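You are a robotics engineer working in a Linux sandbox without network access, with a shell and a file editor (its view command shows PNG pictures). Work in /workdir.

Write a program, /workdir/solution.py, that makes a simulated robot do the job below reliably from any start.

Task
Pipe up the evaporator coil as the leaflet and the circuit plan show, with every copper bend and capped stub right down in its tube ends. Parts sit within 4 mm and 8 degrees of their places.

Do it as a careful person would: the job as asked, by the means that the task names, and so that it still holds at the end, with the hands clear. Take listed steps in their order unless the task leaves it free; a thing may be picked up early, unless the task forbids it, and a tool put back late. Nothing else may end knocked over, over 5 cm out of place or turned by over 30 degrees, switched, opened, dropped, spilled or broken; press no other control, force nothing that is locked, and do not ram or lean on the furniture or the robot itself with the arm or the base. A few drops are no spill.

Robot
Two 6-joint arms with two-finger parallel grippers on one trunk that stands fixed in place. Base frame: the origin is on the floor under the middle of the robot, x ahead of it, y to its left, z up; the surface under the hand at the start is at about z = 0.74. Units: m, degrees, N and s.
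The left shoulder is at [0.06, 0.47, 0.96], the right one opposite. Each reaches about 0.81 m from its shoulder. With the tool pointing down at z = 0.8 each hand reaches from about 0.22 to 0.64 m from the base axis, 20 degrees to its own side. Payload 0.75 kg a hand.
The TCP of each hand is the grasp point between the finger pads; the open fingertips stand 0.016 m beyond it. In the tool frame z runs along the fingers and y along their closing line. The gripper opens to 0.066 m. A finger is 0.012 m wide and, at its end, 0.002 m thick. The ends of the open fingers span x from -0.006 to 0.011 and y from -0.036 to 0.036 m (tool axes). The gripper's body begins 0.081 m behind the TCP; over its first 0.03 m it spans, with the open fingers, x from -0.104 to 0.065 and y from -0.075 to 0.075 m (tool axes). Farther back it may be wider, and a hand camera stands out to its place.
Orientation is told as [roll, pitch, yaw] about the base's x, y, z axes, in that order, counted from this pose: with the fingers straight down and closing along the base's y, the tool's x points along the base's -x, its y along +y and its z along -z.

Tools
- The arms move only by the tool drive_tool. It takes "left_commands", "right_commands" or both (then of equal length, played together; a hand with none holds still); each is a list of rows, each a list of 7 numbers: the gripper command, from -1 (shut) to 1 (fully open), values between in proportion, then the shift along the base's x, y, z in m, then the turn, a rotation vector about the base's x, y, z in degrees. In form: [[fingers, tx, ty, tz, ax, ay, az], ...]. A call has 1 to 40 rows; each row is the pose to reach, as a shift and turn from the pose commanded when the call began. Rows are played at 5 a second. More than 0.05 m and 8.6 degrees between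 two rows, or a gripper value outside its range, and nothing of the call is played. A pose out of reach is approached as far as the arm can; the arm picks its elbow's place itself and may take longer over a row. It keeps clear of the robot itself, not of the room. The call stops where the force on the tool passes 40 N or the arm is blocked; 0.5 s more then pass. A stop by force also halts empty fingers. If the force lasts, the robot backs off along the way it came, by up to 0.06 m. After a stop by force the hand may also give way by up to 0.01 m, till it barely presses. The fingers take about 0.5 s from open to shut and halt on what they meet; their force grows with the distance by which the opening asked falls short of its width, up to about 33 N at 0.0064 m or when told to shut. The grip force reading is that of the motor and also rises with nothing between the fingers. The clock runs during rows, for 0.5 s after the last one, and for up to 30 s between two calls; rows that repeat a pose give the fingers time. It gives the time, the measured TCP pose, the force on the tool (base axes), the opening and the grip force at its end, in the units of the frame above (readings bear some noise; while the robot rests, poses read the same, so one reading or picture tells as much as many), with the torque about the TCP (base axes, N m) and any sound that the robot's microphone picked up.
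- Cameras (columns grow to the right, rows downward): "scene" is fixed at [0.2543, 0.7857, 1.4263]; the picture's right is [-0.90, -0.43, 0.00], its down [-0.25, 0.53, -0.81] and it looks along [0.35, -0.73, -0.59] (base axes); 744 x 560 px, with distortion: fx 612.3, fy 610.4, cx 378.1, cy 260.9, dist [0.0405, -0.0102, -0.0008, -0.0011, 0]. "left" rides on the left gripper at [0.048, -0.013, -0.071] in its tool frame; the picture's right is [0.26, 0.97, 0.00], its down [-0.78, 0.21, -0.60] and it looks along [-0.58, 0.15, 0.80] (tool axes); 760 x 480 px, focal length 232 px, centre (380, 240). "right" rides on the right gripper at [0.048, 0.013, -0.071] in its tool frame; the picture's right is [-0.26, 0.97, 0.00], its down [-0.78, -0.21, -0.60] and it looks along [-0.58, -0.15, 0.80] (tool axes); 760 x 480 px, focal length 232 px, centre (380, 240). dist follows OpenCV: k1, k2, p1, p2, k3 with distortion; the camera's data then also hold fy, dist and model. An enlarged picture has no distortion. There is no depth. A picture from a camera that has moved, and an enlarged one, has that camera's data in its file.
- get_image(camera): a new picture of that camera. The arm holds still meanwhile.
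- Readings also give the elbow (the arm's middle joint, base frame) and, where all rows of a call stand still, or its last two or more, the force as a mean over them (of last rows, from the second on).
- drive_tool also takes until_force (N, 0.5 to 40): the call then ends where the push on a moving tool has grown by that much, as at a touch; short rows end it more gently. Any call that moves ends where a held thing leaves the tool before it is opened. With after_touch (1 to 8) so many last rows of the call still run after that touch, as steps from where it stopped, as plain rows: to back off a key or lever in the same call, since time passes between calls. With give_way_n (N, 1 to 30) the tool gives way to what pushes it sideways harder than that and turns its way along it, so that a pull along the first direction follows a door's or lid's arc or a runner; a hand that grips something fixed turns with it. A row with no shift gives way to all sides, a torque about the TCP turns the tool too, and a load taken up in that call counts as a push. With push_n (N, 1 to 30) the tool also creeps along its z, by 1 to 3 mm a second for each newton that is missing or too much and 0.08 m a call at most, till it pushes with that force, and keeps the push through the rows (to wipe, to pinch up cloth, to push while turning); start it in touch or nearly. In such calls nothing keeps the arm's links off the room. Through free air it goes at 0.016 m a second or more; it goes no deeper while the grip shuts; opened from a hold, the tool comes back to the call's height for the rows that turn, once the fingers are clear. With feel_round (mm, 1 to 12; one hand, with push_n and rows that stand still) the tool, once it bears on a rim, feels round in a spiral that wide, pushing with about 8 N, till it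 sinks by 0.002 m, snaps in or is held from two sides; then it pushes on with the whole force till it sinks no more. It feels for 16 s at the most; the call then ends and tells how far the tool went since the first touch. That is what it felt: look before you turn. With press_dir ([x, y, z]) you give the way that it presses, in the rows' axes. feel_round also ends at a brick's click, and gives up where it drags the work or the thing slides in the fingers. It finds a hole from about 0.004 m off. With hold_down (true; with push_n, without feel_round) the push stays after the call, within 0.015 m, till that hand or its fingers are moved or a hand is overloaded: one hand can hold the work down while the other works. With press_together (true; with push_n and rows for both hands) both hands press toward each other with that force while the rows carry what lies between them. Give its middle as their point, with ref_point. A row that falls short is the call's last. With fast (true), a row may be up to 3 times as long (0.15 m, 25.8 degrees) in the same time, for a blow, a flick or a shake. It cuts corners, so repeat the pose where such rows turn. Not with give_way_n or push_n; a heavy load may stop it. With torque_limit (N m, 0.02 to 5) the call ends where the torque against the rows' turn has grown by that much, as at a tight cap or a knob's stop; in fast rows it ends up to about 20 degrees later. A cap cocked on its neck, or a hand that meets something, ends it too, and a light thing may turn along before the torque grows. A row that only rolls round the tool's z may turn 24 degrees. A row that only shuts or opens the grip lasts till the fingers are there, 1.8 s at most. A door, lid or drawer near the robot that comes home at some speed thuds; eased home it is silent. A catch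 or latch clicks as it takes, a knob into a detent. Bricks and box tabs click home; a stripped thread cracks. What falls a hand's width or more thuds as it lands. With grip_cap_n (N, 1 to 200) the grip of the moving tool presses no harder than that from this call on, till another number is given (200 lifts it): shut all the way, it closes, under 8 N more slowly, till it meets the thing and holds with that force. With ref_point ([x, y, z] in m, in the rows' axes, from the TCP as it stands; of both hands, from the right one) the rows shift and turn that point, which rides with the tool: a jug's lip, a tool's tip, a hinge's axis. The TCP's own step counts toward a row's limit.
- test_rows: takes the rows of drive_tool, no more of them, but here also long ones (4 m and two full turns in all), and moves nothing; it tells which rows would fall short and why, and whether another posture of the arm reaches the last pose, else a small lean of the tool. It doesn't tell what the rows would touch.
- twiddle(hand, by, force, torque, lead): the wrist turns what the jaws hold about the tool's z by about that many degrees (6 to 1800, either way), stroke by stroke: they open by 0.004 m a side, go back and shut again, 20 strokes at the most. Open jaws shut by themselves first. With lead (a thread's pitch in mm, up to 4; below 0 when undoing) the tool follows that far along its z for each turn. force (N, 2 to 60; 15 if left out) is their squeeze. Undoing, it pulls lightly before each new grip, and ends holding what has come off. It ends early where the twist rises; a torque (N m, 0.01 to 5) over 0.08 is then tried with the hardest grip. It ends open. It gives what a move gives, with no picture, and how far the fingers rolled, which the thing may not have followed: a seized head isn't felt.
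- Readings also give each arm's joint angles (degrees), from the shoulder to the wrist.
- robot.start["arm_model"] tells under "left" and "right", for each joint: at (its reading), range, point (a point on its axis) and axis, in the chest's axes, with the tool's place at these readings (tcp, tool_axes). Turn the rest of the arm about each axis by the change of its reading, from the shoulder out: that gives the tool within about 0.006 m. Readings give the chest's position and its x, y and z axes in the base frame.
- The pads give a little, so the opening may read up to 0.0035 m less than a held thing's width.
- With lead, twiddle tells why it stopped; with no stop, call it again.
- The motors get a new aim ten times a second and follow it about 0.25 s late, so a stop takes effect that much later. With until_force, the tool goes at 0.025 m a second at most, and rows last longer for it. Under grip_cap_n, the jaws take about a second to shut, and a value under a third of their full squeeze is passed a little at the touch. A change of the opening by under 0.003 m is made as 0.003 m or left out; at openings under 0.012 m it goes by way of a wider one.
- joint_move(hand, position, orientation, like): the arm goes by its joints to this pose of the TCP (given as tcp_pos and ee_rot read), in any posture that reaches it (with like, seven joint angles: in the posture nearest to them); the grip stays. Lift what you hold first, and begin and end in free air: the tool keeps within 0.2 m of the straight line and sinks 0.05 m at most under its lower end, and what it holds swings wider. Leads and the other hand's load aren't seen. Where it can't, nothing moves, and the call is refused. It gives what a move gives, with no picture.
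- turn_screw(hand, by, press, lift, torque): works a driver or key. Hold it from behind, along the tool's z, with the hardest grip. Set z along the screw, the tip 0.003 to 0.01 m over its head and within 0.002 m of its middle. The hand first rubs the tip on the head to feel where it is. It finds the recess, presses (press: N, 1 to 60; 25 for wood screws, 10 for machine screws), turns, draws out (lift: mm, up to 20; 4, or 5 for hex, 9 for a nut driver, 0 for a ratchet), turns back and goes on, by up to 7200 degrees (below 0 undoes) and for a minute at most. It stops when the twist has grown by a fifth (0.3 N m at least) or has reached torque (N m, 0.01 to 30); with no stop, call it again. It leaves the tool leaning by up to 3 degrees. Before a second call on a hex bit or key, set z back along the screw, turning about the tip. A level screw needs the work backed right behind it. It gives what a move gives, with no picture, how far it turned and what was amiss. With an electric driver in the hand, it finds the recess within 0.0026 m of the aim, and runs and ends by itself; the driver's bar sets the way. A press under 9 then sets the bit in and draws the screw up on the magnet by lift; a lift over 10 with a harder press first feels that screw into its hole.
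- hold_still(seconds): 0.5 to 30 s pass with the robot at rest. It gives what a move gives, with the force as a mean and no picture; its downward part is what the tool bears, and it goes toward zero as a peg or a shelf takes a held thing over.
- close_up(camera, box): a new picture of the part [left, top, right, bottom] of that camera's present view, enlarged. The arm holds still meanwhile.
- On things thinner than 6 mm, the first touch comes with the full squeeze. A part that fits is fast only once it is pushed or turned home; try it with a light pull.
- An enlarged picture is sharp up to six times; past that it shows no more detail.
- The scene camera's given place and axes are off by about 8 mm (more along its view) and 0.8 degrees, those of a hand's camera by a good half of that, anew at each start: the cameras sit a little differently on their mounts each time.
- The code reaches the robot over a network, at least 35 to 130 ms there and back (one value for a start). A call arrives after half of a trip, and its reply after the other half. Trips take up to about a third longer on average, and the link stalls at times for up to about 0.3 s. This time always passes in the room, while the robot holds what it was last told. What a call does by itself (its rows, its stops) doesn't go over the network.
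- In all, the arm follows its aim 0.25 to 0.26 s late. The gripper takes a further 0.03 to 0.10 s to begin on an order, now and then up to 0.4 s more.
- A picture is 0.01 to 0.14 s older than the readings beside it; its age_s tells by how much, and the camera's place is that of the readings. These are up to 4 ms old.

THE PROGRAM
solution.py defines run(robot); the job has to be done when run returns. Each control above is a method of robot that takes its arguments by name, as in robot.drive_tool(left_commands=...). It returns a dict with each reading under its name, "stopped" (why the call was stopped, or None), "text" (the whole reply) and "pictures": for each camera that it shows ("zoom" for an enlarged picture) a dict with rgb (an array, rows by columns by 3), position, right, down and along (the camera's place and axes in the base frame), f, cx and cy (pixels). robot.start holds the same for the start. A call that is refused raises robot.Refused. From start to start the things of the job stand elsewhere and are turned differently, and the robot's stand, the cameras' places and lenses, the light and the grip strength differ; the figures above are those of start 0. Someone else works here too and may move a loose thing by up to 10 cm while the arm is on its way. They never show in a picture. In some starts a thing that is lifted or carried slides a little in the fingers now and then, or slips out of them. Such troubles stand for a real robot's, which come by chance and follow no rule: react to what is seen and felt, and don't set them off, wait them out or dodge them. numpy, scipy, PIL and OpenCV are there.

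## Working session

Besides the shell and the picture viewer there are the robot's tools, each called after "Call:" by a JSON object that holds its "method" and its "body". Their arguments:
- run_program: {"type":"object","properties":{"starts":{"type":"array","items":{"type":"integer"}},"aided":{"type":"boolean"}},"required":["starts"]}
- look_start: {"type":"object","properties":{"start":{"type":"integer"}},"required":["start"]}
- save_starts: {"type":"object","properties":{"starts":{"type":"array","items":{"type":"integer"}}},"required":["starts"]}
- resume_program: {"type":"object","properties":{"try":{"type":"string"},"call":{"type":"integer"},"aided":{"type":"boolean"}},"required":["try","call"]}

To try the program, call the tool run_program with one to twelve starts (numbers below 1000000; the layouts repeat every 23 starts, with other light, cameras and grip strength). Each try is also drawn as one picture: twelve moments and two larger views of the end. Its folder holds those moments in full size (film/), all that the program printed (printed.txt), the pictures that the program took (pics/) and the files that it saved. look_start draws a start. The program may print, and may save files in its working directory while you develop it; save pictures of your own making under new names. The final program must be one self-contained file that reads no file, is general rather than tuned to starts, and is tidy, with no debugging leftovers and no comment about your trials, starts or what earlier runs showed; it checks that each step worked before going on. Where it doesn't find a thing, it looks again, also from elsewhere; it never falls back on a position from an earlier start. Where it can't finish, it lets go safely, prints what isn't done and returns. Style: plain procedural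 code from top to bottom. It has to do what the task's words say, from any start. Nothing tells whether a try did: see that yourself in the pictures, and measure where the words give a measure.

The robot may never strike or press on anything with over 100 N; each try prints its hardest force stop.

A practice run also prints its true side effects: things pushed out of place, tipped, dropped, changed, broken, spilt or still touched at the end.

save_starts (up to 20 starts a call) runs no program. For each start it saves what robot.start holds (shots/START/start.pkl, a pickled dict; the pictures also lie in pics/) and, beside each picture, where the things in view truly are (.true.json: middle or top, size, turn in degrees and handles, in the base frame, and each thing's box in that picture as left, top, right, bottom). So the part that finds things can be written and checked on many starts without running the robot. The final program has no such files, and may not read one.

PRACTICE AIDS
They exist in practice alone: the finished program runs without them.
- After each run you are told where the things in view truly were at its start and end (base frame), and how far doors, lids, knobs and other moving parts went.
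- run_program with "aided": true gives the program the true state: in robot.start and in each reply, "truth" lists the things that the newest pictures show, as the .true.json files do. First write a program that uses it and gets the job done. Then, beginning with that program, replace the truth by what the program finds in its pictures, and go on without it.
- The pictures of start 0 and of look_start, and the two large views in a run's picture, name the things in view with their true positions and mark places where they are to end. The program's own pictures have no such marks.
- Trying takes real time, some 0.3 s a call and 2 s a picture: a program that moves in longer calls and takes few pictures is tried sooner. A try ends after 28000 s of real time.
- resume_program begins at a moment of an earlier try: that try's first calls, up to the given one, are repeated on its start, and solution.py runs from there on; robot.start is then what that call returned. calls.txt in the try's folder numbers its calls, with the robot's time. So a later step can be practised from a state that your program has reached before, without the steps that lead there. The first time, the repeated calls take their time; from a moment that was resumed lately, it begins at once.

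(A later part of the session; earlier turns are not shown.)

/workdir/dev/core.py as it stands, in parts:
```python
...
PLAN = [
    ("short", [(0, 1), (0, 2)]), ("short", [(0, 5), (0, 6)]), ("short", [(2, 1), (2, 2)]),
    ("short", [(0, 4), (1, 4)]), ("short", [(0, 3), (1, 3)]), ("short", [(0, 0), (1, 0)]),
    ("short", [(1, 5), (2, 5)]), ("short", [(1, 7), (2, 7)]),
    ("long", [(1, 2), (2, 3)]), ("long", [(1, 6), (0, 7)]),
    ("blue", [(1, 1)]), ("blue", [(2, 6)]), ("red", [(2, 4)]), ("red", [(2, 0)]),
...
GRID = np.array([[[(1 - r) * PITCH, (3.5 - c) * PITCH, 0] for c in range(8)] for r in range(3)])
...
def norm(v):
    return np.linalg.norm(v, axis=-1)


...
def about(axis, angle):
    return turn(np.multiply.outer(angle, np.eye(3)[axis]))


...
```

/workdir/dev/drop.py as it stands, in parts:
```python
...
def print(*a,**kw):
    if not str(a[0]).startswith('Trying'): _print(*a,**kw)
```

Call:
{"method": "run_program", "body": {"starts": [236,237,240,241,242,243,244,245,246,247,248,249], "aided": false}}

```text
start 236: the program ran to its end; ended at 1250 s after 746 calls; force stops 0; side effects: none; picture: runs/018_start236/film.png
truly, at the start (base frame, m): short return bend middle [0.555, 0.286, 0.776], turned -81.0 degrees; short return bend middle [0.605, 0.294, 0.776], turned -81.0 degrees; short return bend middle [0.654, 0.302, 0.776], turned -81.0 degrees; short return bend middle [0.703, 0.311, 0.776], turned -81.0 degrees; short return bend middle [0.753, 0.319, 0.776], turned -81.0 degrees; red inlet stub middle [0.351, 0.249, 0.771], turned -60.0 degrees; red inlet stub middle [0.377, 0.117, 0.771], turned -91.0 degrees; short return bend middle [0.551, -0.399, 0.776], turned -95.0 degrees; short return bend middle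 [0.601, -0.404, 0.776], turned -95.0 degrees; short return bend middle [0.651, -0.409, 0.776], turned -95.0 degrees; long crossover bend middle [0.7, -0.413, 0.782], turned -95.0 degrees; long crossover bend middle [0.75, -0.418, 0.782], turned -95.0 degrees; blue outlet stub middle [0.49, -0.281, 0.771], turned -48.0 degrees; blue outlet stub middle [0.414, -0.394, 0.771], turned 177.0 degrees; blue buffer capacitor middle [0.463, 0.952, 0.768], turned -89.0 degrees; green liquid receiver middle [0.472, 1.017, 0.791], turned -89.0 degrees
truly, at the end (base frame, m): short return bend middle [0.65, 0.045, 0.882], turned -89.0 degrees; short return bend middle [0.552, 0.043, 0.881], turned -89.0 degrees; short return bend middle [0.629, -0.081, 0.882], turned -178.0 degrees; short return bend middle [0.628, -0.029, 0.882], turned -178.0 degrees; short return bend middle [0.625, 0.121, 0.882], turned -179.0 degrees; red inlet stub middle [0.55, 0.118, 0.884], turned 64.0 degrees; red inlet stub middle [0.554, -0.081, 0.884], turned -113.0 degrees; short return bend middle [0.656, -0.154, 0.881], turned -88.0 degrees; short return bend middle [0.58, -0.131, 0.881], turned -178.0 degrees; short return bend middle [0.582, -0.231, 0.881], turned -179.0 degrees; long crossover bend middle [0.577, -0.006, 0.887], turned -133.0 degrees; long crossover bend middle [0.632, -0.205, 0.887], turned -44.0 degrees; blue outlet stub middle [0.601, 0.069, 0.884], turned 34.0 degrees; blue outlet stub middle [0.556, -0.182, 0.884], turned 77.0 degrees

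start 237: the program ran to its end; ended at 1134 s after 681 calls; force stops 0; side effects: none; picture: runs/018_start237/film.png
truly, at the start (base frame, m): short return bend middle [0.528, 0.331, 0.776], turned -105.0 degrees; short return bend middle [0.576, 0.318, 0.776], turned -105.0 degrees; short return bend middle [0.625, 0.305, 0.776], turned -105.0 degrees; short return bend middle [0.673, 0.291, 0.776], turned -105.0 degrees; short return bend middle [0.721, 0.278, 0.776], turned -105.0 degrees; red inlet stub middle [0.378, 0.29, 0.771], turned 97.0 degrees; red inlet stub middle [0.431, 0.175, 0.771], turned -110.0 degrees; short return bend middle [0.556, -0.43, 0.776], turned -83.0 degrees; short return bend middle [0.606, -0.424, 0.776], turned -83.0 degrees; short return bend middle [0.656, -0.417, 0.776], turned -83.0 degrees; long crossover bend middle [0.705, -0.411, 0.782], turned -83.0 degrees; long crossover bend middle [0.755, -0.404, 0.782], turned -83.0 degrees; blue outlet stub middle [0.354, -0.262, 0.771], turned -83.0 degrees; blue outlet stub middle [0.469, -0.316, 0.771], turned 46.0 degrees; blue buffer capacitor middle [0.422, 0.944, 0.768], turned -88.0 degrees; green liquid receiver middle [0.429, 1.009, 0.791], turned -88.0 degrees
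truly, at the end (base frame, m): short return bend middle [0.628, 0.041, 0.881], turned -88.0 degrees; short return bend middle [0.528, 0.037, 0.881], turned -88.0 degrees; short return bend middle [0.608, -0.085, 0.881], turned -178.0 degrees; short return bend middle [0.606, -0.034, 0.882], turned -177.0 degrees; short return bend middle [0.6, 0.115, 0.881], turned -178.0 degrees; red inlet stub middle [0.525, 0.112, 0.884], turned -123.0 degrees; red inlet stub middle [0.533, -0.088, 0.884], turned -30.0 degrees; short return bend middle [0.636, -0.159, 0.881], turned -88.0 degrees; short return bend middle [0.56, -0.137, 0.881], turned 3.0 degrees; short return bend middle [0.564, -0.238, 0.882], turned 2.0 degrees; long crossover bend middle [0.555, -0.012, 0.887], turned -132.0 degrees; long crossover bend middle [0.612, -0.211, 0.887], turned -43.0 degrees; blue outlet stub middle [0.578, 0.065, 0.884], turned -9.0 degrees; blue outlet stub middle [0.537, -0.187, 0.884], turned -53.0 degrees; drilled bend block middle [0.631, -0.42, 0.75], turned -83.0 degrees

start 240: the program ran to its end; ended at 1377 s after 790 calls; force stops 0; side effects: none; picture: runs/018_start240/film.png
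truly, at the start (base frame, m): short return bend middle [0.556, 0.234, 0.776], turned -106.0 degrees; short return bend middle [0.605, 0.221, 0.776], turned -106.0 degrees; short return bend middle [0.653, 0.207, 0.776], turned -106.0 degrees; short return bend middle [0.701, 0.194, 0.776], turned -106.0 degrees; short return bend middle [0.749, 0.18, 0.776], turned -106.0 degrees; red inlet stub middle [0.532, 0.302, 0.771], turned 22.0 degrees; red inlet stub middle [0.41, 0.061, 0.771], turned 139.0 degrees; short return bend middle [0.457, -0.433, 0.776], turned -96.0 degrees; short return bend middle [0.506, -0.438, 0.776], turned -96.0 degrees; short return bend middle [0.556, -0.444, 0.776], turned -96.0 degrees; long crossover bend middle [0.606, -0.449, 0.782], turned -96.0 degrees; long crossover bend middle [0.655, -0.455, 0.782], turned -96.0 degrees; blue outlet stub middle [0.39, -0.297, 0.771], turned -73.0 degrees; blue outlet stub middle [0.402, -0.559, 0.771], turned -85.0 degrees; blue buffer capacitor middle [0.538, 0.883, 0.768], turned -96.0 degrees
truly, at the end (base frame, m): short return bend middle [0.606, -0.04, 0.881], turned -97.0 degrees; short return bend middle [0.505, -0.029, 0.882], turned -97.0 degrees; short return bend middle [0.567, -0.161, 0.881], turned 174.0 degrees; short return bend middle [0.572, -0.112, 0.881], turned -6.0 degrees; short return bend middle [0.589, 0.038, 0.881], turned 173.0 degrees; red inlet stub middle [0.515, 0.046, 0.884], turned -58.0 degrees; red inlet stub middle [0.492, -0.153, 0.884], turned -178.0 degrees; short return bend middle [0.584, -0.239, 0.881], turned 83.0 degrees; short return bend middle [0.512, -0.205, 0.881], turned -6.0 degrees; short return bend middle [0.501, -0.305, 0.881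], turned 173.0 degrees; long crossover bend middle [0.525, -0.081, 0.887], turned -141.0 degrees; long crossover bend middle [0.552, -0.286, 0.887], turned -51.0 degrees; blue outlet stub middle [0.559, -0.01, 0.884], turned 47.0 degrees; blue outlet stub middle [0.481, -0.253, 0.884], turned 35.0 degrees; drilled bend block middle [0.531, -0.441, 0.75], turned -96.0 degrees
Setback: the part has slid too far in the fingers.
Setback: the part has slid too far in the fingers.

start 241: the program ran to its end; ended at 1250 s after 723 calls; force stops 0; side effects: none; picture: runs/018_start241/film.png
truly, at the start (base frame, m): short return bend middle [0.552, 0.345, 0.776], turned -110.0 degrees; short return bend middle [0.599, 0.327, 0.776], turned -110.0 degrees; short return bend middle [0.646, 0.31, 0.776], turned -110.0 degrees; short return bend middle [0.693, 0.292, 0.776], turned -110.0 degrees; short return bend middle [0.74, 0.275, 0.776], turned -110.0 degrees; red inlet stub middle [0.419, 0.155, 0.771], turned 15.0 degrees; red inlet stub middle [0.334, 0.195, 0.771], turned -35.0 degrees; short return bend middle [0.437, -0.382, 0.776], turned -107.0 degrees; short return bend middle [0.485, -0.397, 0.776], turned -107.0 degrees; short return bend middle [0.533, -0.411, 0.776], turned -107.0 degrees; long crossover bend middle [0.581, -0.425, 0.782], turned -107.0 degrees; long crossover bend middle [0.629, -0.439, 0.782], turned -107.0 degrees; blue outlet stub middle [0.414, -0.21, 0.771], turned 122.0 degrees; blue outlet stub middle [0.21, -0.35, 0.771], turned 70.0 degrees; drilled bend block middle [0.509, -0.404, 0.75], turned -107.0 degrees
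truly, at the end (base frame, m): short return bend middle [0.622, 0.043, 0.882], turned -101.0 degrees; short return bend middle [0.524, 0.061, 0.881], turned -101.0 degrees; short return bend middle [0.575, -0.075, 0.882], turned 169.0 degrees; short return bend middle [0.584, -0.027, 0.881], turned 169.0 degrees; short return bend middle [0.612, 0.121, 0.882], turned 169.0 degrees; red inlet stub middle [0.501, -0.062, 0.884], turned 74.0 degrees; red inlet stub middle [0.537, 0.135, 0.884], turned -134.0 degrees; short return bend middle [0.585, -0.154, 0.881], turned 79.0 degrees; short return bend middle [0.516, -0.116, 0.881], turned 169.0 degrees; short return bend middle [0.498, -0.214, 0.881], turned 169.0 degrees; long crossover bend middle [0.54, 0.007, 0.887], turned -146.0 degrees; long crossover bend middle [0.552, -0.199, 0.887], turned -56.0 degrees; blue outlet stub middle [0.578, 0.077, 0.884], turned -160.0 degrees; blue outlet stub middle [0.483, -0.161, 0.884], turned -171.0 degrees; drilled bend block middle [0.509, -0.404, 0.75], turned -107.0 degrees

start 242: the program ran to its end; ended at 1227 s after 729 calls; force stops 0; side effects: none; picture: runs/018_start242/film.png
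truly, at the start (base frame, m): short return bend middle [0.582, 0.33, 0.776], turned -100.0 degrees; short return bend middle [0.631, 0.322, 0.776], turned -100.0 degrees; short return bend middle [0.68, 0.313, 0.776], turned -100.0 degrees; short return bend middle [0.73, 0.304, 0.776], turned -100.0 degrees; short return bend middle [0.779, 0.296, 0.776], turned -100.0 degrees; red inlet stub middle [0.4, 0.31, 0.771], turned -32.0 degrees; red inlet stub middle [0.34, 0.268, 0.771], turned -16.0 degrees; short return bend middle [0.485, -0.347, 0.776], turned -97.0 degrees; short return bend middle [0.535, -0.353, 0.776], turned -97.0 degrees; short return bend middle [0.584, -0.36, 0.776], turned -97.0 degrees; long crossover bend middle [0.634, -0.366, 0.782], turned -97.0 degrees; long crossover bend middle [0.684, -0.372, 0.782], turned -97.0 degrees; blue outlet stub middle [0.382, -0.249, 0.771], turned -168.0 degrees; blue outlet stub middle [0.313, -0.274, 0.771], turned -133.0 degrees; drilled bend block middle [0.559, -0.357, 0.75], turned -97.0 degrees
truly, at the end (base frame, m): short return bend middle [0.629, 0.051, 0.882], turned -101.0 degrees; short return bend middle [0.531, 0.068, 0.882], turned -100.0 degrees; short return bend middle [0.584, -0.068, 0.881], turned 170.0 degrees; short return bend middle [0.593, -0.019, 0.881], turned 170.0 degrees; short return bend middle [0.619, 0.129, 0.881], turned 170.0 degrees; red inlet stub middle [0.545, 0.142, 0.884], turned 67.0 degrees; red inlet stub middle [0.51, -0.055, 0.884], turned -137.0 degrees; short return bend middle [0.595, -0.146, 0.882], turned -100.0 degrees; short return bend middle [0.526, -0.109, 0.882], turned 170.0 degrees; short return bend middle [0.508, -0.207, 0.881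], turned -10.0 degrees; long crossover bend middle [0.547, 0.015, 0.887], turned -145.0 degrees; long crossover bend middle [0.561, -0.192, 0.887], turned -55.0 degrees; blue outlet stub middle [0.585, 0.084, 0.884], turned 173.0 degrees; blue outlet stub middle [0.493, -0.154, 0.884], turned 67.0 degrees; drilled bend block middle [0.56, -0.356, 0.75], turned -97.0 degrees

start 243: the program ran to its end; ended at 1158 s after 690 calls; force stops 0; side effects: none; picture: runs/018_start243/film.png
truly, at the start (base frame, m): short return bend middle [0.569, 0.362, 0.776], turned -95.0 degrees; short return bend middle [0.619, 0.358, 0.776], turned -95.0 degrees; short return bend middle [0.669, 0.353, 0.776], turned -95.0 degrees; short return bend middle [0.718, 0.349, 0.776], turned -95.0 degrees; short return bend middle [0.768, 0.344, 0.776], turned -95.0 degrees; red inlet stub middle [0.43, 0.393, 0.771], turned 124.0 degrees; red inlet stub middle [0.445, 0.269, 0.771], turned 23.0 degrees; short return bend middle [0.532, -0.315, 0.776], turned -75.0 degrees; short return bend middle [0.58, -0.302, 0.776], turned -75.0 degrees; short return bend middle [0.628, -0.289, 0.776], turned -75.0 degrees; long crossover bend middle [0.676, -0.276, 0.782], turned -75.0 degrees; long crossover bend middle [0.725, -0.263, 0.782], turned -75.0 degrees; blue outlet stub middle [0.291, -0.11, 0.771], turned -29.0 degrees; blue outlet stub middle [0.313, -0.298, 0.771], turned 40.0 degrees; drilled bend block middle [0.644, 0.355, 0.75], turned -95.0 degrees
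truly, at the end (base frame, m): short return bend middle [0.652, 0.118, 0.881], turned -95.0 degrees; short return bend middle [0.552, 0.127, 0.881], turned -95.0 degrees; short return bend middle [0.617, -0.003, 0.882], turned 175.0 degrees; short return bend middle [0.621, 0.046, 0.881], turned 175.0 degrees; short return bend middle [0.633, 0.195, 0.881], turned 176.0 degrees; red inlet stub middle [0.558, 0.201, 0.884], turned -117.0 degrees; red inlet stub middle [0.542, 0.003, 0.884], turned 103.0 degrees; short return bend middle [0.635, -0.081, 0.881], turned -95.0 degrees; short return bend middle [0.563, -0.05, 0.881], turned -5.0 degrees; short return bend middle [0.554, -0.15, 0.882], turned -5.0 degrees; long crossover bend middle [0.607, -0.129, 0.887], turned -50.0 degrees; blue outlet stub middle [0.605, 0.147, 0.884], turned -10.0 degrees; blue outlet stub middle [0.533, -0.097, 0.884], turned -158.0 degrees

start 244: the program ran to its end; ended at 1427 s after 840 calls; force stops 0; side effects: none; picture: runs/018_start244/film.png
truly, at the start (base frame, m): short return bend middle [0.579, 0.312, 0.776], turned -96.0 degrees; short return bend middle [0.629, 0.306, 0.776], turned -96.0 degrees; short return bend middle [0.679, 0.301, 0.776], turned -96.0 degrees; short return bend middle [0.728, 0.296, 0.776], turned -96.0 degrees; short return bend middle [0.778, 0.291, 0.776], turned -96.0 degrees; red inlet stub middle [0.642, 0.451, 0.771], turned -99.0 degrees; red inlet stub middle [0.48, 0.15, 0.771], turned 158.0 degrees; short return bend middle [0.524, -0.361, 0.776], turned -90.0 degrees; short return bend middle [0.574, -0.362, 0.776], turned -90.0 degrees; short return bend middle [0.624, -0.362, 0.776], turned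 -90.0 degrees; long crossover bend middle [0.674, -0.362, 0.782], turned -90.0 degrees; long crossover bend middle [0.724, -0.363, 0.782], turned -90.0 degrees; blue outlet stub middle [0.361, -0.247, 0.771], turned 115.0 degrees; blue outlet stub middle [0.393, -0.204, 0.771], turned 51.0 degrees; drilled bend block middle [0.599, -0.362, 0.75], turned -90.0 degrees
truly, at the end (base frame, m): short return bend middle [0.663, 0.077, 0.882], turned -96.0 degrees; short return bend middle [0.564, 0.087, 0.881], turned -96.0 degrees; short return bend middle [0.626, -0.045, 0.882], turned 175.0 degrees; short return bend middle [0.631, 0.006, 0.882], turned 174.0 degrees; short return bend middle [0.647, 0.155, 0.882], turned 174.0 degrees; red inlet stub middle [0.571, 0.162, 0.884], turned -141.0 degrees; red inlet stub middle [0.552, -0.038, 0.884], turned 117.0 degrees; short return bend middle [0.643, -0.122, 0.881], turned -95.0 degrees; short return bend middle [0.571, -0.09, 0.881], turned 175.0 degrees; short return bend middle [0.561, -0.19, 0.882], turned -6.0 degrees; long crossover bend middle [0.584, 0.034, 0.886], turned -141.0 degrees; long crossover bend middle [0.614, -0.169, 0.887], turned -51.0 degrees; blue outlet stub middle [0.541, -0.138, 0.884], turned -121.0 degrees; blue outlet stub middle [0.616, 0.107, 0.884], turned 69.0 degrees; drilled bend block middle [0.6, -0.362, 0.75], turned -90.0 degrees
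Setback: the right arm was stopped: stopped in row 4 (right hand): the held thing left the tool; the commanded pose is now the measured one.

start 245: the program ran to its end; ended at 1364 s after 750 calls; force stops 0; side effects: none; picture: runs/018_start245/film.png
truly, at the start (base frame, m): short return bend middle [0.565, 0.34, 0.776], turned -100.0 degrees; short return bend middle [0.614, 0.331, 0.776], turned -100.0 degrees; short return bend middle [0.663, 0.322, 0.776], turned -100.0 degrees; short return bend middle [0.712, 0.313, 0.776], turned -100.0 degrees; short return bend middle [0.761, 0.304, 0.776], turned -100.0 degrees; red inlet stub middle [0.342, 0.32, 0.771], turned -90.0 degrees; red inlet stub middle [0.395, 0.292, 0.771], turned 46.0 degrees; short return bend middle [0.482, -0.351, 0.776], turned -94.0 degrees; short return bend middle [0.532, -0.354, 0.776], turned -94.0 degrees; short return bend middle [0.581, -0.357, 0.776], turned -94.0 degrees; long crossover bend middle [0.631, -0.361, 0.782], turned -94.0 degrees; long crossover bend middle [0.681, -0.364, 0.782], turned -94.0 degrees; blue outlet stub middle [0.441, -0.261, 0.771], turned 82.0 degrees; blue outlet stub middle [0.228, -0.353, 0.771], turned 160.0 degrees; drilled bend block middle [0.557, -0.356, 0.75], turned -94.0 degrees
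truly, at the end (base frame, m): short return bend middle [0.621, 0.108, 0.881], turned -95.0 degrees; short return bend middle [0.52, 0.118, 0.881], turned -95.0 degrees; short return bend middle [0.583, -0.014, 0.881], turned 175.0 degrees; short return bend middle [0.588, 0.036, 0.881], turned 175.0 degrees; short return bend middle [0.602, 0.186, 0.881], turned 175.0 degrees; red inlet stub middle [0.527, 0.192, 0.884], turned 51.0 degrees; red inlet stub middle [0.509, -0.006, 0.884], turned 126.0 degrees; short return bend middle [0.602, -0.091, 0.881], turned -95.0 degrees; short return bend middle [0.529, -0.059, 0.881], turned 174.0 degrees; short return bend middle [0.519, -0.158, 0.881], turned -6.0 degrees; long crossover bend middle [0.541, 0.066, 0.887], turned -140.0 degrees; long crossover bend middle [0.572, -0.138, 0.887], turned -50.0 degrees; blue outlet stub middle [0.573, 0.138, 0.884], turned 100.0 degrees; blue outlet stub middle [0.5, -0.106, 0.884], turned -60.0 degrees; drilled bend block middle [0.557, -0.356, 0.75], turned -94.0 degrees

start 246: the program ran to its end; ended at 1235 s after 742 calls; force stops 0; side effects: none; picture: runs/018_start246/film.png
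truly, at the start (base frame, m): short return bend middle [0.509, 0.42, 0.776], turned -87.0 degrees; short return bend middle [0.559, 0.423, 0.776], turned -87.0 degrees; short return bend middle [0.609, 0.425, 0.776], turned -87.0 degrees; short return bend middle [0.659, 0.428, 0.776], turned -87.0 degrees; short return bend middle [0.708, 0.431, 0.776], turned -87.0 degrees; red inlet stub middle [0.458, 0.523, 0.771], turned -134.0 degrees; red inlet stub middle [0.458, 0.281, 0.771], turned 27.0 degrees; short return bend middle [0.523, -0.247, 0.776], turned -79.0 degrees; short return bend middle [0.573, -0.237, 0.776], turned -79.0 degrees; short return bend middle [0.622, -0.228, 0.776], turned -79.0 degrees; long crossover bend middle [0.671, -0.219, 0.782], turned -79.0 degrees; long crossover bend middle [0.72, -0.21, 0.782], turned -79.0 degrees; blue outlet stub middle [0.344, -0.09, 0.771], turned -33.0 degrees; blue outlet stub middle [0.369, -0.183, 0.771], turned 180.0 degrees; drilled bend block middle [0.584, 0.424, 0.75], turned -87.0 degrees; drilled bend block middle [0.597, -0.233, 0.75], turned -79.0 degrees
truly, at the end (base frame, m): short return bend middle [0.617, 0.228, 0.881], turned -86.0 degrees; short return bend middle [0.517, 0.222, 0.882], turned -86.0 degrees; short return bend middle [0.6, 0.102, 0.881], turned 3.0 degrees; short return bend middle [0.587, 0.302, 0.881], turned -177.0 degrees; red inlet stub middle [0.513, 0.297, 0.884], turned 66.0 degrees; red inlet stub middle [0.526, 0.097, 0.884], turned -33.0 degrees; short return bend middle [0.63, 0.029, 0.881], turned -86.0 degrees; short return bend middle [0.554, 0.049, 0.881], turned 3.0 degrees; short return bend middle [0.56, -0.051, 0.881], turned 4.0 degrees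; long crossover bend middle [0.545, 0.174, 0.887], turned 48.0 degrees; long crossover bend middle [0.608, -0.023, 0.887], turned -41.0 degrees; blue outlet stub middle [0.566, 0.25, 0.884], turned 67.0 degrees; blue outlet stub middle [0.532, -0.003, 0.884], turned -82.0 degrees; drilled bend block middle [0.585, 0.424, 0.75], turned -87.0 degrees

start 247: the program ran to its end; ended at 1295 s after 740 calls; force stops 0; side effects: none; picture: runs/018_start247/film.png
truly, at the start (base frame, m): short return bend middle [0.478, 0.316, 0.776], turned -86.0 degrees; short return bend middle [0.528, 0.319, 0.776], turned -86.0 degrees; short return bend middle [0.578, 0.322, 0.776], turned -86.0 degrees; short return bend middle [0.627, 0.325, 0.776], turned -86.0 degrees; short return bend middle [0.677, 0.328, 0.776], turned -86.0 degrees; red inlet stub middle [0.33, 0.208, 0.771], turned 84.0 degrees; red inlet stub middle [0.297, 0.288, 0.771], turned 99.0 degrees; short return bend middle [0.546, -0.358, 0.776], turned -80.0 degrees; short return bend middle [0.595, -0.349, 0.776], turned -80.0 degrees; short return bend middle [0.644, -0.34, 0.776], turned -80.0 degrees; long crossover bend middle [0.694, -0.332, 0.782], turned -80.0 degrees; long crossover bend middle [0.743, -0.323, 0.782], turned -80.0 degrees; blue outlet stub middle [0.47, -0.214, 0.771], turned -51.0 degrees; blue outlet stub middle [0.362, -0.288, 0.771], turned 153.0 degrees; blue buffer capacitor middle [0.388, 1.017, 0.768], turned -86.0 degrees
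truly, at the end (base frame, m): short return bend middle [0.618, 0.12, 0.881], turned -86.0 degrees; short return bend middle [0.517, 0.113, 0.881], turned -87.0 degrees; short return bend middle [0.6, -0.006, 0.881], turned 3.0 degrees; short return bend middle [0.597, 0.043, 0.881], turned 3.0 degrees; short return bend middle [0.587, 0.193, 0.881], turned 3.0 degrees; red inlet stub middle [0.526, -0.011, 0.884], turned -155.0 degrees; red inlet stub middle [0.513, 0.188, 0.884], turned -138.0 degrees; short return bend middle [0.631, -0.08, 0.881], turned -86.0 degrees; short return bend middle [0.554, -0.06, 0.882], turned 4.0 degrees; short return bend middle [0.56, -0.161, 0.882], turned 4.0 degrees; long crossover bend middle [0.546, 0.065, 0.887], turned -131.0 degrees; long crossover bend middle [0.608, -0.132, 0.887], turned -41.0 degrees; blue outlet stub middle [0.566, 0.141, 0.884], turned -30.0 degrees; blue outlet stub middle [0.533, -0.111, 0.884], turned 33.0 degrees; drilled bend block middle [0.553, 0.32, 0.75], turned -86.0 degrees

start 248: the program ran to its end; ended at 1501 s after 897 calls; force stops 0; side effects: none; picture: runs/018_start248/film.png
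truly, at the start (base frame, m): short return bend middle [0.573, 0.256, 0.776], turned -91.0 degrees; short return bend middle [0.623, 0.255, 0.776], turned -91.0 degrees; short return bend middle [0.673, 0.254, 0.776], turned -91.0 degrees; short return bend middle [0.723, 0.253, 0.776], turned -91.0 degrees; short return bend middle [0.773, 0.251, 0.776], turned -91.0 degrees; red inlet stub middle [0.482, 0.365, 0.771], turned 96.0 degrees; red inlet stub middle [0.32, 0.099, 0.771], turned -104.0 degrees; short return bend middle [0.548, -0.355, 0.776], turned -107.0 degrees; short return bend middle [0.596, -0.37, 0.776], turned -107.0 degrees; short return bend middle [0.644, -0.384, 0.776], turned -107.0 degrees; long crossover bend middle [0.692, -0.398, 0.782], turned -107.0 degrees; long crossover bend middle [0.74, -0.413, 0.782], turned -107.0 degrees; blue outlet stub middle [0.448, -0.239, 0.771], turned 82.0 degrees; blue outlet stub middle [0.348, -0.378, 0.771], turned -16.0 degrees; spun copper drier middle [0.408, 1.047, 0.754], turned -91.0 degrees; drier rest middle [0.41, 1.047, 0.744], turned -91.0 degrees
truly, at the end (base frame, m): short return bend middle [0.642, 0.054, 0.881], turned -91.0 degrees; short return bend middle [0.542, 0.055, 0.881], turned -91.0 degrees; short return bend middle [0.616, -0.071, 0.881], turned 180.0 degrees; short return bend middle [0.616, -0.021, 0.881], turned 180.0 degrees; short return bend middle [0.618, 0.129, 0.881], turned -180.0 degrees; red inlet stub middle [0.543, 0.13, 0.884], turned -1.0 degrees; red inlet stub middle [0.541, -0.069, 0.884], turned -104.0 degrees; short return bend middle [0.64, -0.146, 0.881], turned -91.0 degrees; short return bend middle [0.565, -0.121, 0.882], turned 179.0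 degrees; short return bend middle [0.564, -0.22, 0.881], turned 179.0 degrees; long crossover bend middle [0.567, 0.005, 0.887], turned -136.0 degrees; long crossover bend middle [0.614, -0.196, 0.887], turned -46.0 degrees; blue outlet stub middle [0.592, 0.08, 0.884], turned -157.0 degrees; blue outlet stub middle [0.539, -0.169, 0.884], turned -158.0 degrees
Setback: the right arm was stopped: stopped in row 1 (right hand): the held thing left the tool; the commanded pose is now the measured one.

start 249: the program ran to its end; ended at 1652 s after 957 calls; force stops 0; side effects: none; picture: runs/018_start249/film.png
truly, at the start (base frame, m): short return bend middle [0.47, 0.328, 0.776], turned -81.0 degrees; short return bend middle [0.52, 0.336, 0.776], turned -81.0 degrees; short return bend middle [0.569, 0.344, 0.776], turned -81.0 degrees; short return bend middle [0.618, 0.352, 0.776], turned -81.0 degrees; short return bend middle [0.668, 0.36, 0.776], turned -81.0 degrees; red inlet stub middle [0.287, 0.393, 0.771], turned -67.0 degrees; red inlet stub middle [0.314, 0.144, 0.771], turned 156.0 degrees; short return bend middle [0.566, -0.319, 0.776], turned -72.0 degrees; short return bend middle [0.613, -0.304, 0.776], turned -72.0 degrees; short return bend middle [0.661, -0.288, 0.776], turned -72.0 degrees; long crossover bend middle [0.708, -0.272, 0.782], turned -72.0 degrees; long crossover bend middle [0.755, -0.256, 0.782], turned -72.0 degrees; blue outlet stub middle [0.51, -0.312, 0.779], turned -72.0 degrees; blue outlet stub middle [0.352, -0.272, 0.771], turned -6.0 degrees; drilled bend block middle [0.544, 0.34, 0.75], turned -81.0 degrees
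truly, at the end (base frame, m): short return bend middle [0.61, 0.136, 0.881], turned -84.0 degrees; short return bend middle [0.51, 0.126, 0.881], turned -84.0 degrees; short return bend middle [0.597, 0.01, 0.881], turned 6.0 degrees; short return bend middle [0.592, 0.059, 0.881], turned 5.0 degrees; short return bend middle [0.578, 0.208, 0.881], turned 5.0 degrees; red inlet stub middle [0.503, 0.2, 0.884], turned 130.0 degrees; red inlet stub middle [0.523, 0.002, 0.884], turned -81.0 degrees; short return bend middle [0.629, -0.063, 0.882], turned -84.0 degrees; short return bend middle [0.553, -0.045, 0.882], turned 6.0 degrees; short return bend middle [0.563, -0.146, 0.882], turned 5.0 degrees; long crossover bend middle [0.539, 0.08, 0.887], turned -129.0 degrees; long crossover bend middle [0.61, -0.115, 0.887], turned -40.0 degrees; blue outlet stub middle [0.533, -0.098, 0.884], turned -152.0 degrees; drilled bend block middle [0.544, 0.34, 0.75], turned -81.0 degrees
Setback: the part isn't right down yet.
Setback: the part isn't right down yet.
```

```bash
cd /workdir; md5sum solution.py; ls runs; ls runs/018_start243; ls runs/018_start243/pics | tail -12; ls runs/018_start243/film; tail -5 runs/018_start243/calls.txt | cut -c1-200; for s in 244 248; do grep -n -B8 -A6 -i "left the tool" runs/018_start$s/calls.txt | cut -c1-220; done
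```

```text
974bf7854bdc999a8065b4eda7d476c4  solution.py
001_start0
013_start31
013_start55
013_start79
013_start95
014_start23
015_start12
015_start13
015_start14
015_start15
015_start16
015_start17
015_start18
015_start19
016_start10
016_start11
016_start20
016_start21
016_start22
016_start37
016_start6
016_start7
017_start100
017_start101
017_start115
017_start116
017_start117
017_start118
017_start119
017_start120
018_start236
018_start237
018_start240
018_start241
018_start242
018_start243
018_start244
018_start245
018_start246
018_start247
018_start248
018_start249
calls.txt
film
film.png
pics
printed.txt
solution.py
730_zoom.json
730_zoom.png
731_zoom.json
731_zoom.png
736_zoom.json
736_zoom.png
740_zoom.json
740_zoom.png
743_zoom.json
743_zoom.png
746_zoom.json
746_zoom.png
00_0s.png
01_27s.png
02_72s.png
03_130s.png
04_192s.png
05_273s.png
06_390s.png
07_539s.png
08_707s.png
09_880s.png
10_1030s.png
11_1158s.png
686 1151.0 s drive_tool
687 1151.1 s close_up
688 1156.5 s drive_tool
689 1158.3 s drive_tool
690 1158.4 s close_up
```

View /workdir/runs/018_start243/film.png

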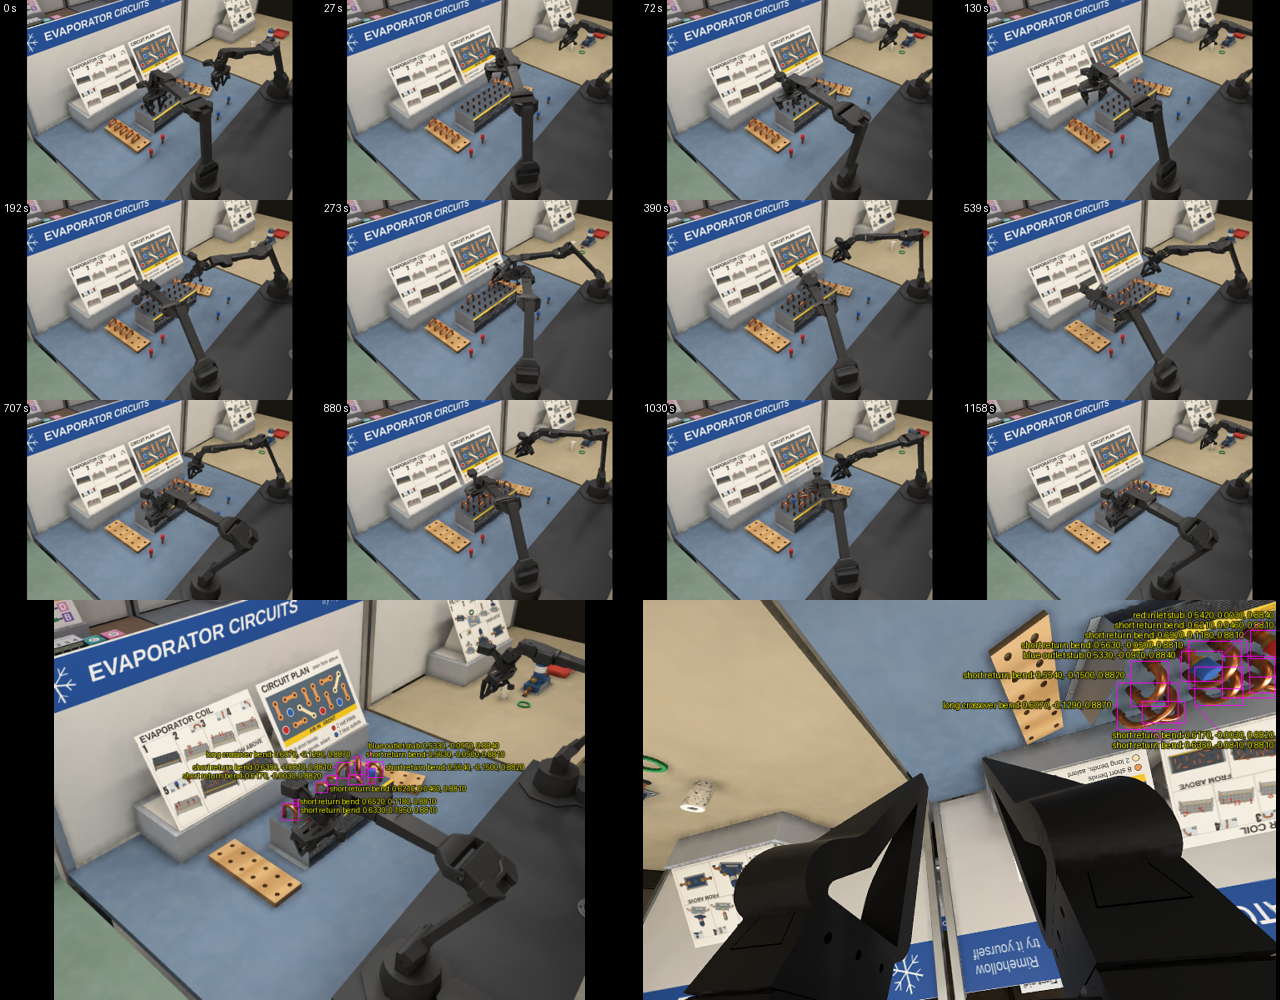

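```bash
cd /workdir && python3 - <<'E'
import glob,cv2,numpy as np,os
rows=[]
for s in (243,246,249):
    F=sorted(glob.glob(f'runs/018_start{s}/pics/*.png'),key=lambda f:int(os.path.basename(f).split('_')[0]))
    print(s,len(F),[os.path.basename(f) for f in F[-4:]])
    ims=[cv2.resize(cv2.imread(f),(760,480)) for f in (F[-4],F[-2])]
    for im in ims: cv2.putText(im,str(s),(8,28),0,0.9,(0,255,255),2)
    rows.append(np.hstack(ims))
cv2.imwrite('/tmp/ends.png',np.vstack(rows))
E
head -3 runs/018_start244/calls.txt; grep -n hold_still runs/018_start24[48]/calls.txt
```

```text
243 286 ['736_zoom.png', '740_zoom.png', '743_zoom.png', '746_zoom.png']
246 306 ['791_zoom.png', '793_zoom.png', '796_zoom.png', '799_zoom.png']
249 387 ['1011_zoom.png', '1014_zoom.png', '1018_zoom.png', '1021_zoom.png']
1 0.1 s get_image
2 6.5 s drive_tool
3 8.5 s drive_tool
runs/018_start244/calls.txt:529:529 897.4 s hold_still
runs/018_start248/calls.txt:344:344 578.4 s hold_still
```

View /tmp/ends.png

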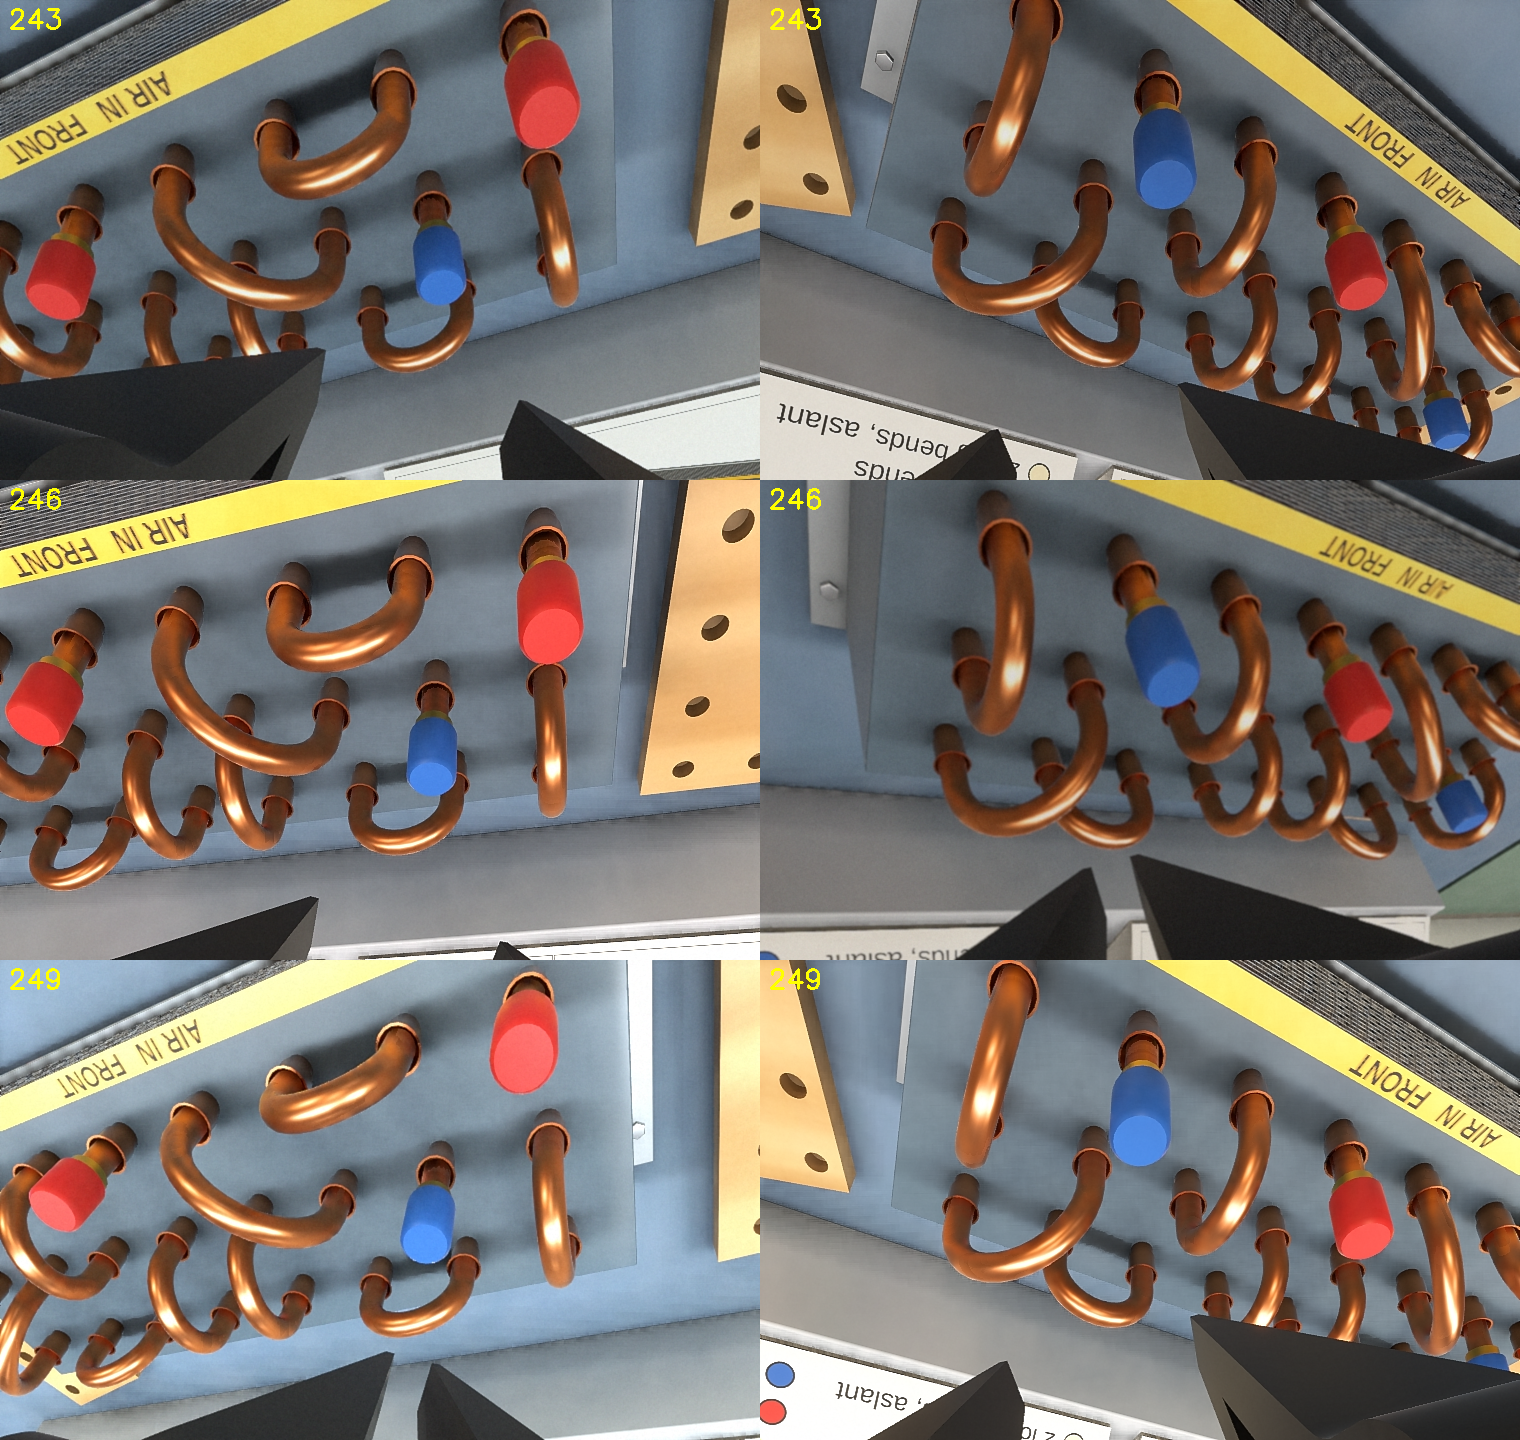

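```bash
cd /workdir && python3 - <<'E'
import glob,cv2,numpy as np,os
rows=[]
for s,c in ((244,529),(248,344)):
    F=sorted(glob.glob(f'runs/018_start{s}/pics/*.png'),key=lambda f:int(os.path.basename(f).split('_')[0]))
    C=[l.split() for l in open(f'runs/018_start{s}/calls.txt')]
    P=[int(x[0]) for x in C if x[3] in('get_image','close_up')]
    F=F[len(F)-len(P):];k=sum(p<c for p in P)
    print(s,len(F),len(P),' '.join(f'{x[0]}:{x[3][:5]}' for x in C[c-22:c+16]))
    ims=[]
    for j in (k-4,k-1,k,k+1):
        im=cv2.resize(cv2.imread(F[j]),(570,360));cv2.putText(im,f'{s} call {P[j]}',(8,24),0,0.7,(0,255,255),2);ims.append(im)
    rows+= [np.hstack(ims[:2]),np.hstack(ims[2:])]
cv2.imwrite('/tmp/stops.png',np.vstack(rows))
E
cat > dev/verify.py <<'E'
"""stdin: lines 'start: k x y z yaw; ...' (k = s,l,b,r; mm) -> worst offsets from the plan after fitting the coil's pose"""
import sys;sys.path.insert(0,'/workdir/dev')
from core import *
Z=dict(s=881.2,l=886.6,b=884,r=884)
for line in sys.stdin:
    name,rest=line.split(':');R=[r.split() for r in rest.split(';')];K=[r[0] for r in R];X=np.array([[float(x) for x in (r[1:]+[0])[:4]] for r in R])
    P=np.array([np.mean([GRID[e] for e in ends],0)[:2]*1e3 for _,ends in PLAN]);PK=[k[0] for k,_ in PLAN];best=None
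    for a in np.radians(np.arange(-20,20,.05)):
        Q=(P-P.mean(0))@about(2,a)[:2,:2].T+X[:,:2].mean(0)
        for _ in range(3):
            D=norm(X[:,None,:2]-Q)+1e3*(np.array(K)[:,None]!=np.array(PK));Q=Q+(X[:,:2]-Q[D.argmin(1)]).mean(0)
        e=(D.min(1)**2).sum()
        if best is None or e<best[0]: best=e,a,D.argmin(1),D.min(1)
    _,a,j,d=best;dz=X[:,2]-[Z[k] for k in K]
    yaw=[abs((x[3]-np.degrees(a+np.arctan2(*(GRID[PLAN[n][1][0]]-GRID[PLAN[n][1][1]])[1::-1]))+90)%180-90) for x,n,k in zip(X,j,K) if k in 'sl']
    print(name,'listed',len(K),'places',len(set(j)),'unlisted steps',[n+1 for n in range(14) if n not in j],'| sideways %.1f mm, high %.1f mm, yaw %.1f deg'%(d.max(),dz.max(),max(yaw)))
E
python3 dev/verify.py <<'E'
236:s 650 45 882 -89;s 552 43 881 -89;s 629 -81 882 -178;s 628 -29 882 -178;s 625 121 882 -179;r 550 118 884;r 554 -81 884;s 656 -154 881 -88;s 580 -131 881 -178;s 582 -231 881 -179;l 577 -6 887 -133;l 632 -205 887 -44;b 601 69 884;b 556 -182 884
237:s 628 41 881 -88;s 528 37 881 -88;s 608 -85 881 -178;s 606 -34 882 -177;s 600 115 881 -178;r 525 112 884;r 533 -88 884;s 636 -159 881 -88;s 560 -137 881 3;s 564 -238 882 2;l 555 -12 887 -132;l 612 -211 887 -43;b 578 65 884;b 537 -187 884
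240:s 606 -40 881 -97;s 505 -29 882 -97;s 567 -161 881 174;s 572 -112 881 -6;s 589 38 881 173;r 515 46 884;r 492 -153 884;s 584 -239 881 83;s 512 -205 881 -6;s 501 -305 881 173;l 525 -81 887 -141;l 552 -286 887 -51;b 559 -10 884;b 481 -253 884
241:s 622 43 882 -101;s 524 61 881 -101;s 575 -75 882 169;s 584 -27 881 169;s 612 121 882 169;r 501 -62 884;r 537 135 884;s 585 -154 881 79;s 516 -116 881 169;s 498 -214 881 169;l 540 7 887 -146;l 552 -199 887 -56;b 578 77 884;b 483 -161 884
242:s 629 51 882 -101;s 531 68 882 -100;s 584 -68 881 170;s 593 -19 881 170;s 619 129 881 170;r 545 142 884;r 510 -55 884;s 595 -146 882 -100;s 526 -109 882 170;s 508 -207 881 -10;l 547 15 887 -145;l 561 -192 887 -55;b 585 84 884;b 493 -154 884
243:s 652 118 881 -95;s 552 127 881 -95;s 617 -3 882 175;s 621 46 881 175;s 633 195 881 176;r 558 201 884;r 542 3 884;s 635 -81 881 -95;s 563 -50 881 -5;s 554 -150 882 -5;l 607 -129 887 -50;b 605 147 884;b 533 -97 884
244:s 663 77 882 -96;s 564 87 881 -96;s 626 -45 882 175;s 631 6 882 174;s 647 155 882 174;r 571 162 884;r 552 -38 884;s 643 -122 881 -95;s 571 -90 881 175;s 561 -190 882 -6;l 584 34 886 -141;l 614 -169 887 -51;b 541 -138 884;b 616 107 884
245:s 621 108 881 -95;s 520 118 881 -95;s 583 -14 881 175;s 588 36 881 175;s 602 186 881 175;r 527 192 884;r 509 -6 884;s 602 -91 881 -95;s 529 -59 881 174;s 519 -158 881 -6;l 541 66 887 -140;l 572 -138 887 -50;b 573 138 884;b 500 -106 884
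246:s 617 228 881 -86;s 517 222 882 -86;s 600 102 881 3;s 587 302 881 -177;r 513 297 884;r 526 97 884;s 630 29 881 -86;s 554 49 881 3;s 560 -51 881 4;l 545 174 887 48;l 608 -23 887 -41;b 566 250 884;b 532 -3 884
247:s 618 120 881 -86;s 517 113 881 -87;s 600 -6 881 3;s 597 43 881 3;s 587 193 881 3;r 526 -11 884;r 513 188 884;s 631 -80 881 -86;s 554 -60 882 4;s 560 -161 882 4;l 546 65 887 -131;l 608 -132 887 -41;b 566 141 884;b 533 -111 884
248:s 642 54 881 -91;s 542 55 881 -91;s 616 -71 881 180;s 616 -21 881 180;s 618 129 881 -180;r 543 130 884;r 541 -69 884;s 640 -146 881 -91;s 565 -121 882 179;s 564 -220 881 179;l 567 5 887 -136;l 614 -196 887 -46;b 592 80 884;b 539 -169 884
249:s 610 136 881 -84;s 510 126 881 -84;s 597 10 881 6;s 592 59 881 5;s 578 208 881 5;r 503 200 884;r 523 2 884;s 629 -63 882 -84;s 553 -45 882 6;s 563 -146 882 5;l 539 80 887 -129;l 610 -115 887 -40;b 533 -98 884
E
```

```text
244 339 339 508:drive 509:close 510:close 511:close 512:drive 513:drive 514:drive 515:drive 516:get_i 517:close 518:drive 519:get_i 520:close 521:drive 522:get_i 523:close 524:drive 525:drive 526:drive 527:drive 528:drive 529:hold_ 530:drive 531:drive 532:drive 533:drive 534:drive 535:drive 536:close 537:close 538:close 539:drive 540:drive 541:drive 542:get_i 543:drive 544:get_i 545:drive
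248 360 360 323:close 324:close 325:drive 326:drive 327:drive 328:drive 329:get_i 330:close 331:drive 332:get_i 333:close 334:drive 335:get_i 336:close 337:drive 338:drive 339:drive 340:drive 341:drive 342:drive 343:drive 344:hold_ 345:drive 346:drive 347:drive 348:drive 349:drive 350:drive 351:drive 352:close 353:close 354:close 355:drive 356:drive 357:drive 358:drive 359:get_i 360:drive
236 listed 14 places 14 unlisted steps [] | sideways 1.4 mm, high 0.8 mm, yaw 0.7 deg
237 listed 14 places 14 unlisted steps [] | sideways 1.3 mm, high 0.8 mm, yaw 0.8 deg
240 listed 14 places 14 unlisted steps [] | sideways 1.1 mm, high 0.8 mm, yaw 0.7 deg
241 listed 14 places 14 unlisted steps [] | sideways 0.8 mm, high 0.8 mm, yaw 0.5 deg
242 listed 14 places 14 unlisted steps [] | sideways 1.1 mm, high 0.8 mm, yaw 1.0 deg
243 listed 13 places 13 unlisted steps [9] | sideways 1.1 mm, high 0.8 mm, yaw 0.7 deg
244 listed 14 places 14 unlisted steps [] | sideways 1.4 mm, high 0.8 mm, yaw 0.7 deg
245 listed 14 places 14 unlisted steps [] | sideways 1.0 mm, high 0.4 mm, yaw 0.7 deg
246 listed 13 places 13 unlisted steps [5] | sideways 0.6 mm, high 0.8 mm, yaw 0.7 deg
247 listed 14 places 14 unlisted steps [] | sideways 1.4 mm, high 0.8 mm, yaw 0.8 deg
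248 listed 14 places 14 unlisted steps [] | sideways 0.9 mm, high 0.8 mm, yaw 0.7 deg
249 listed 13 places 13 unlisted steps [11] | sideways 1.6 mm, high 0.8 mm, yaw 0.8 deg
```

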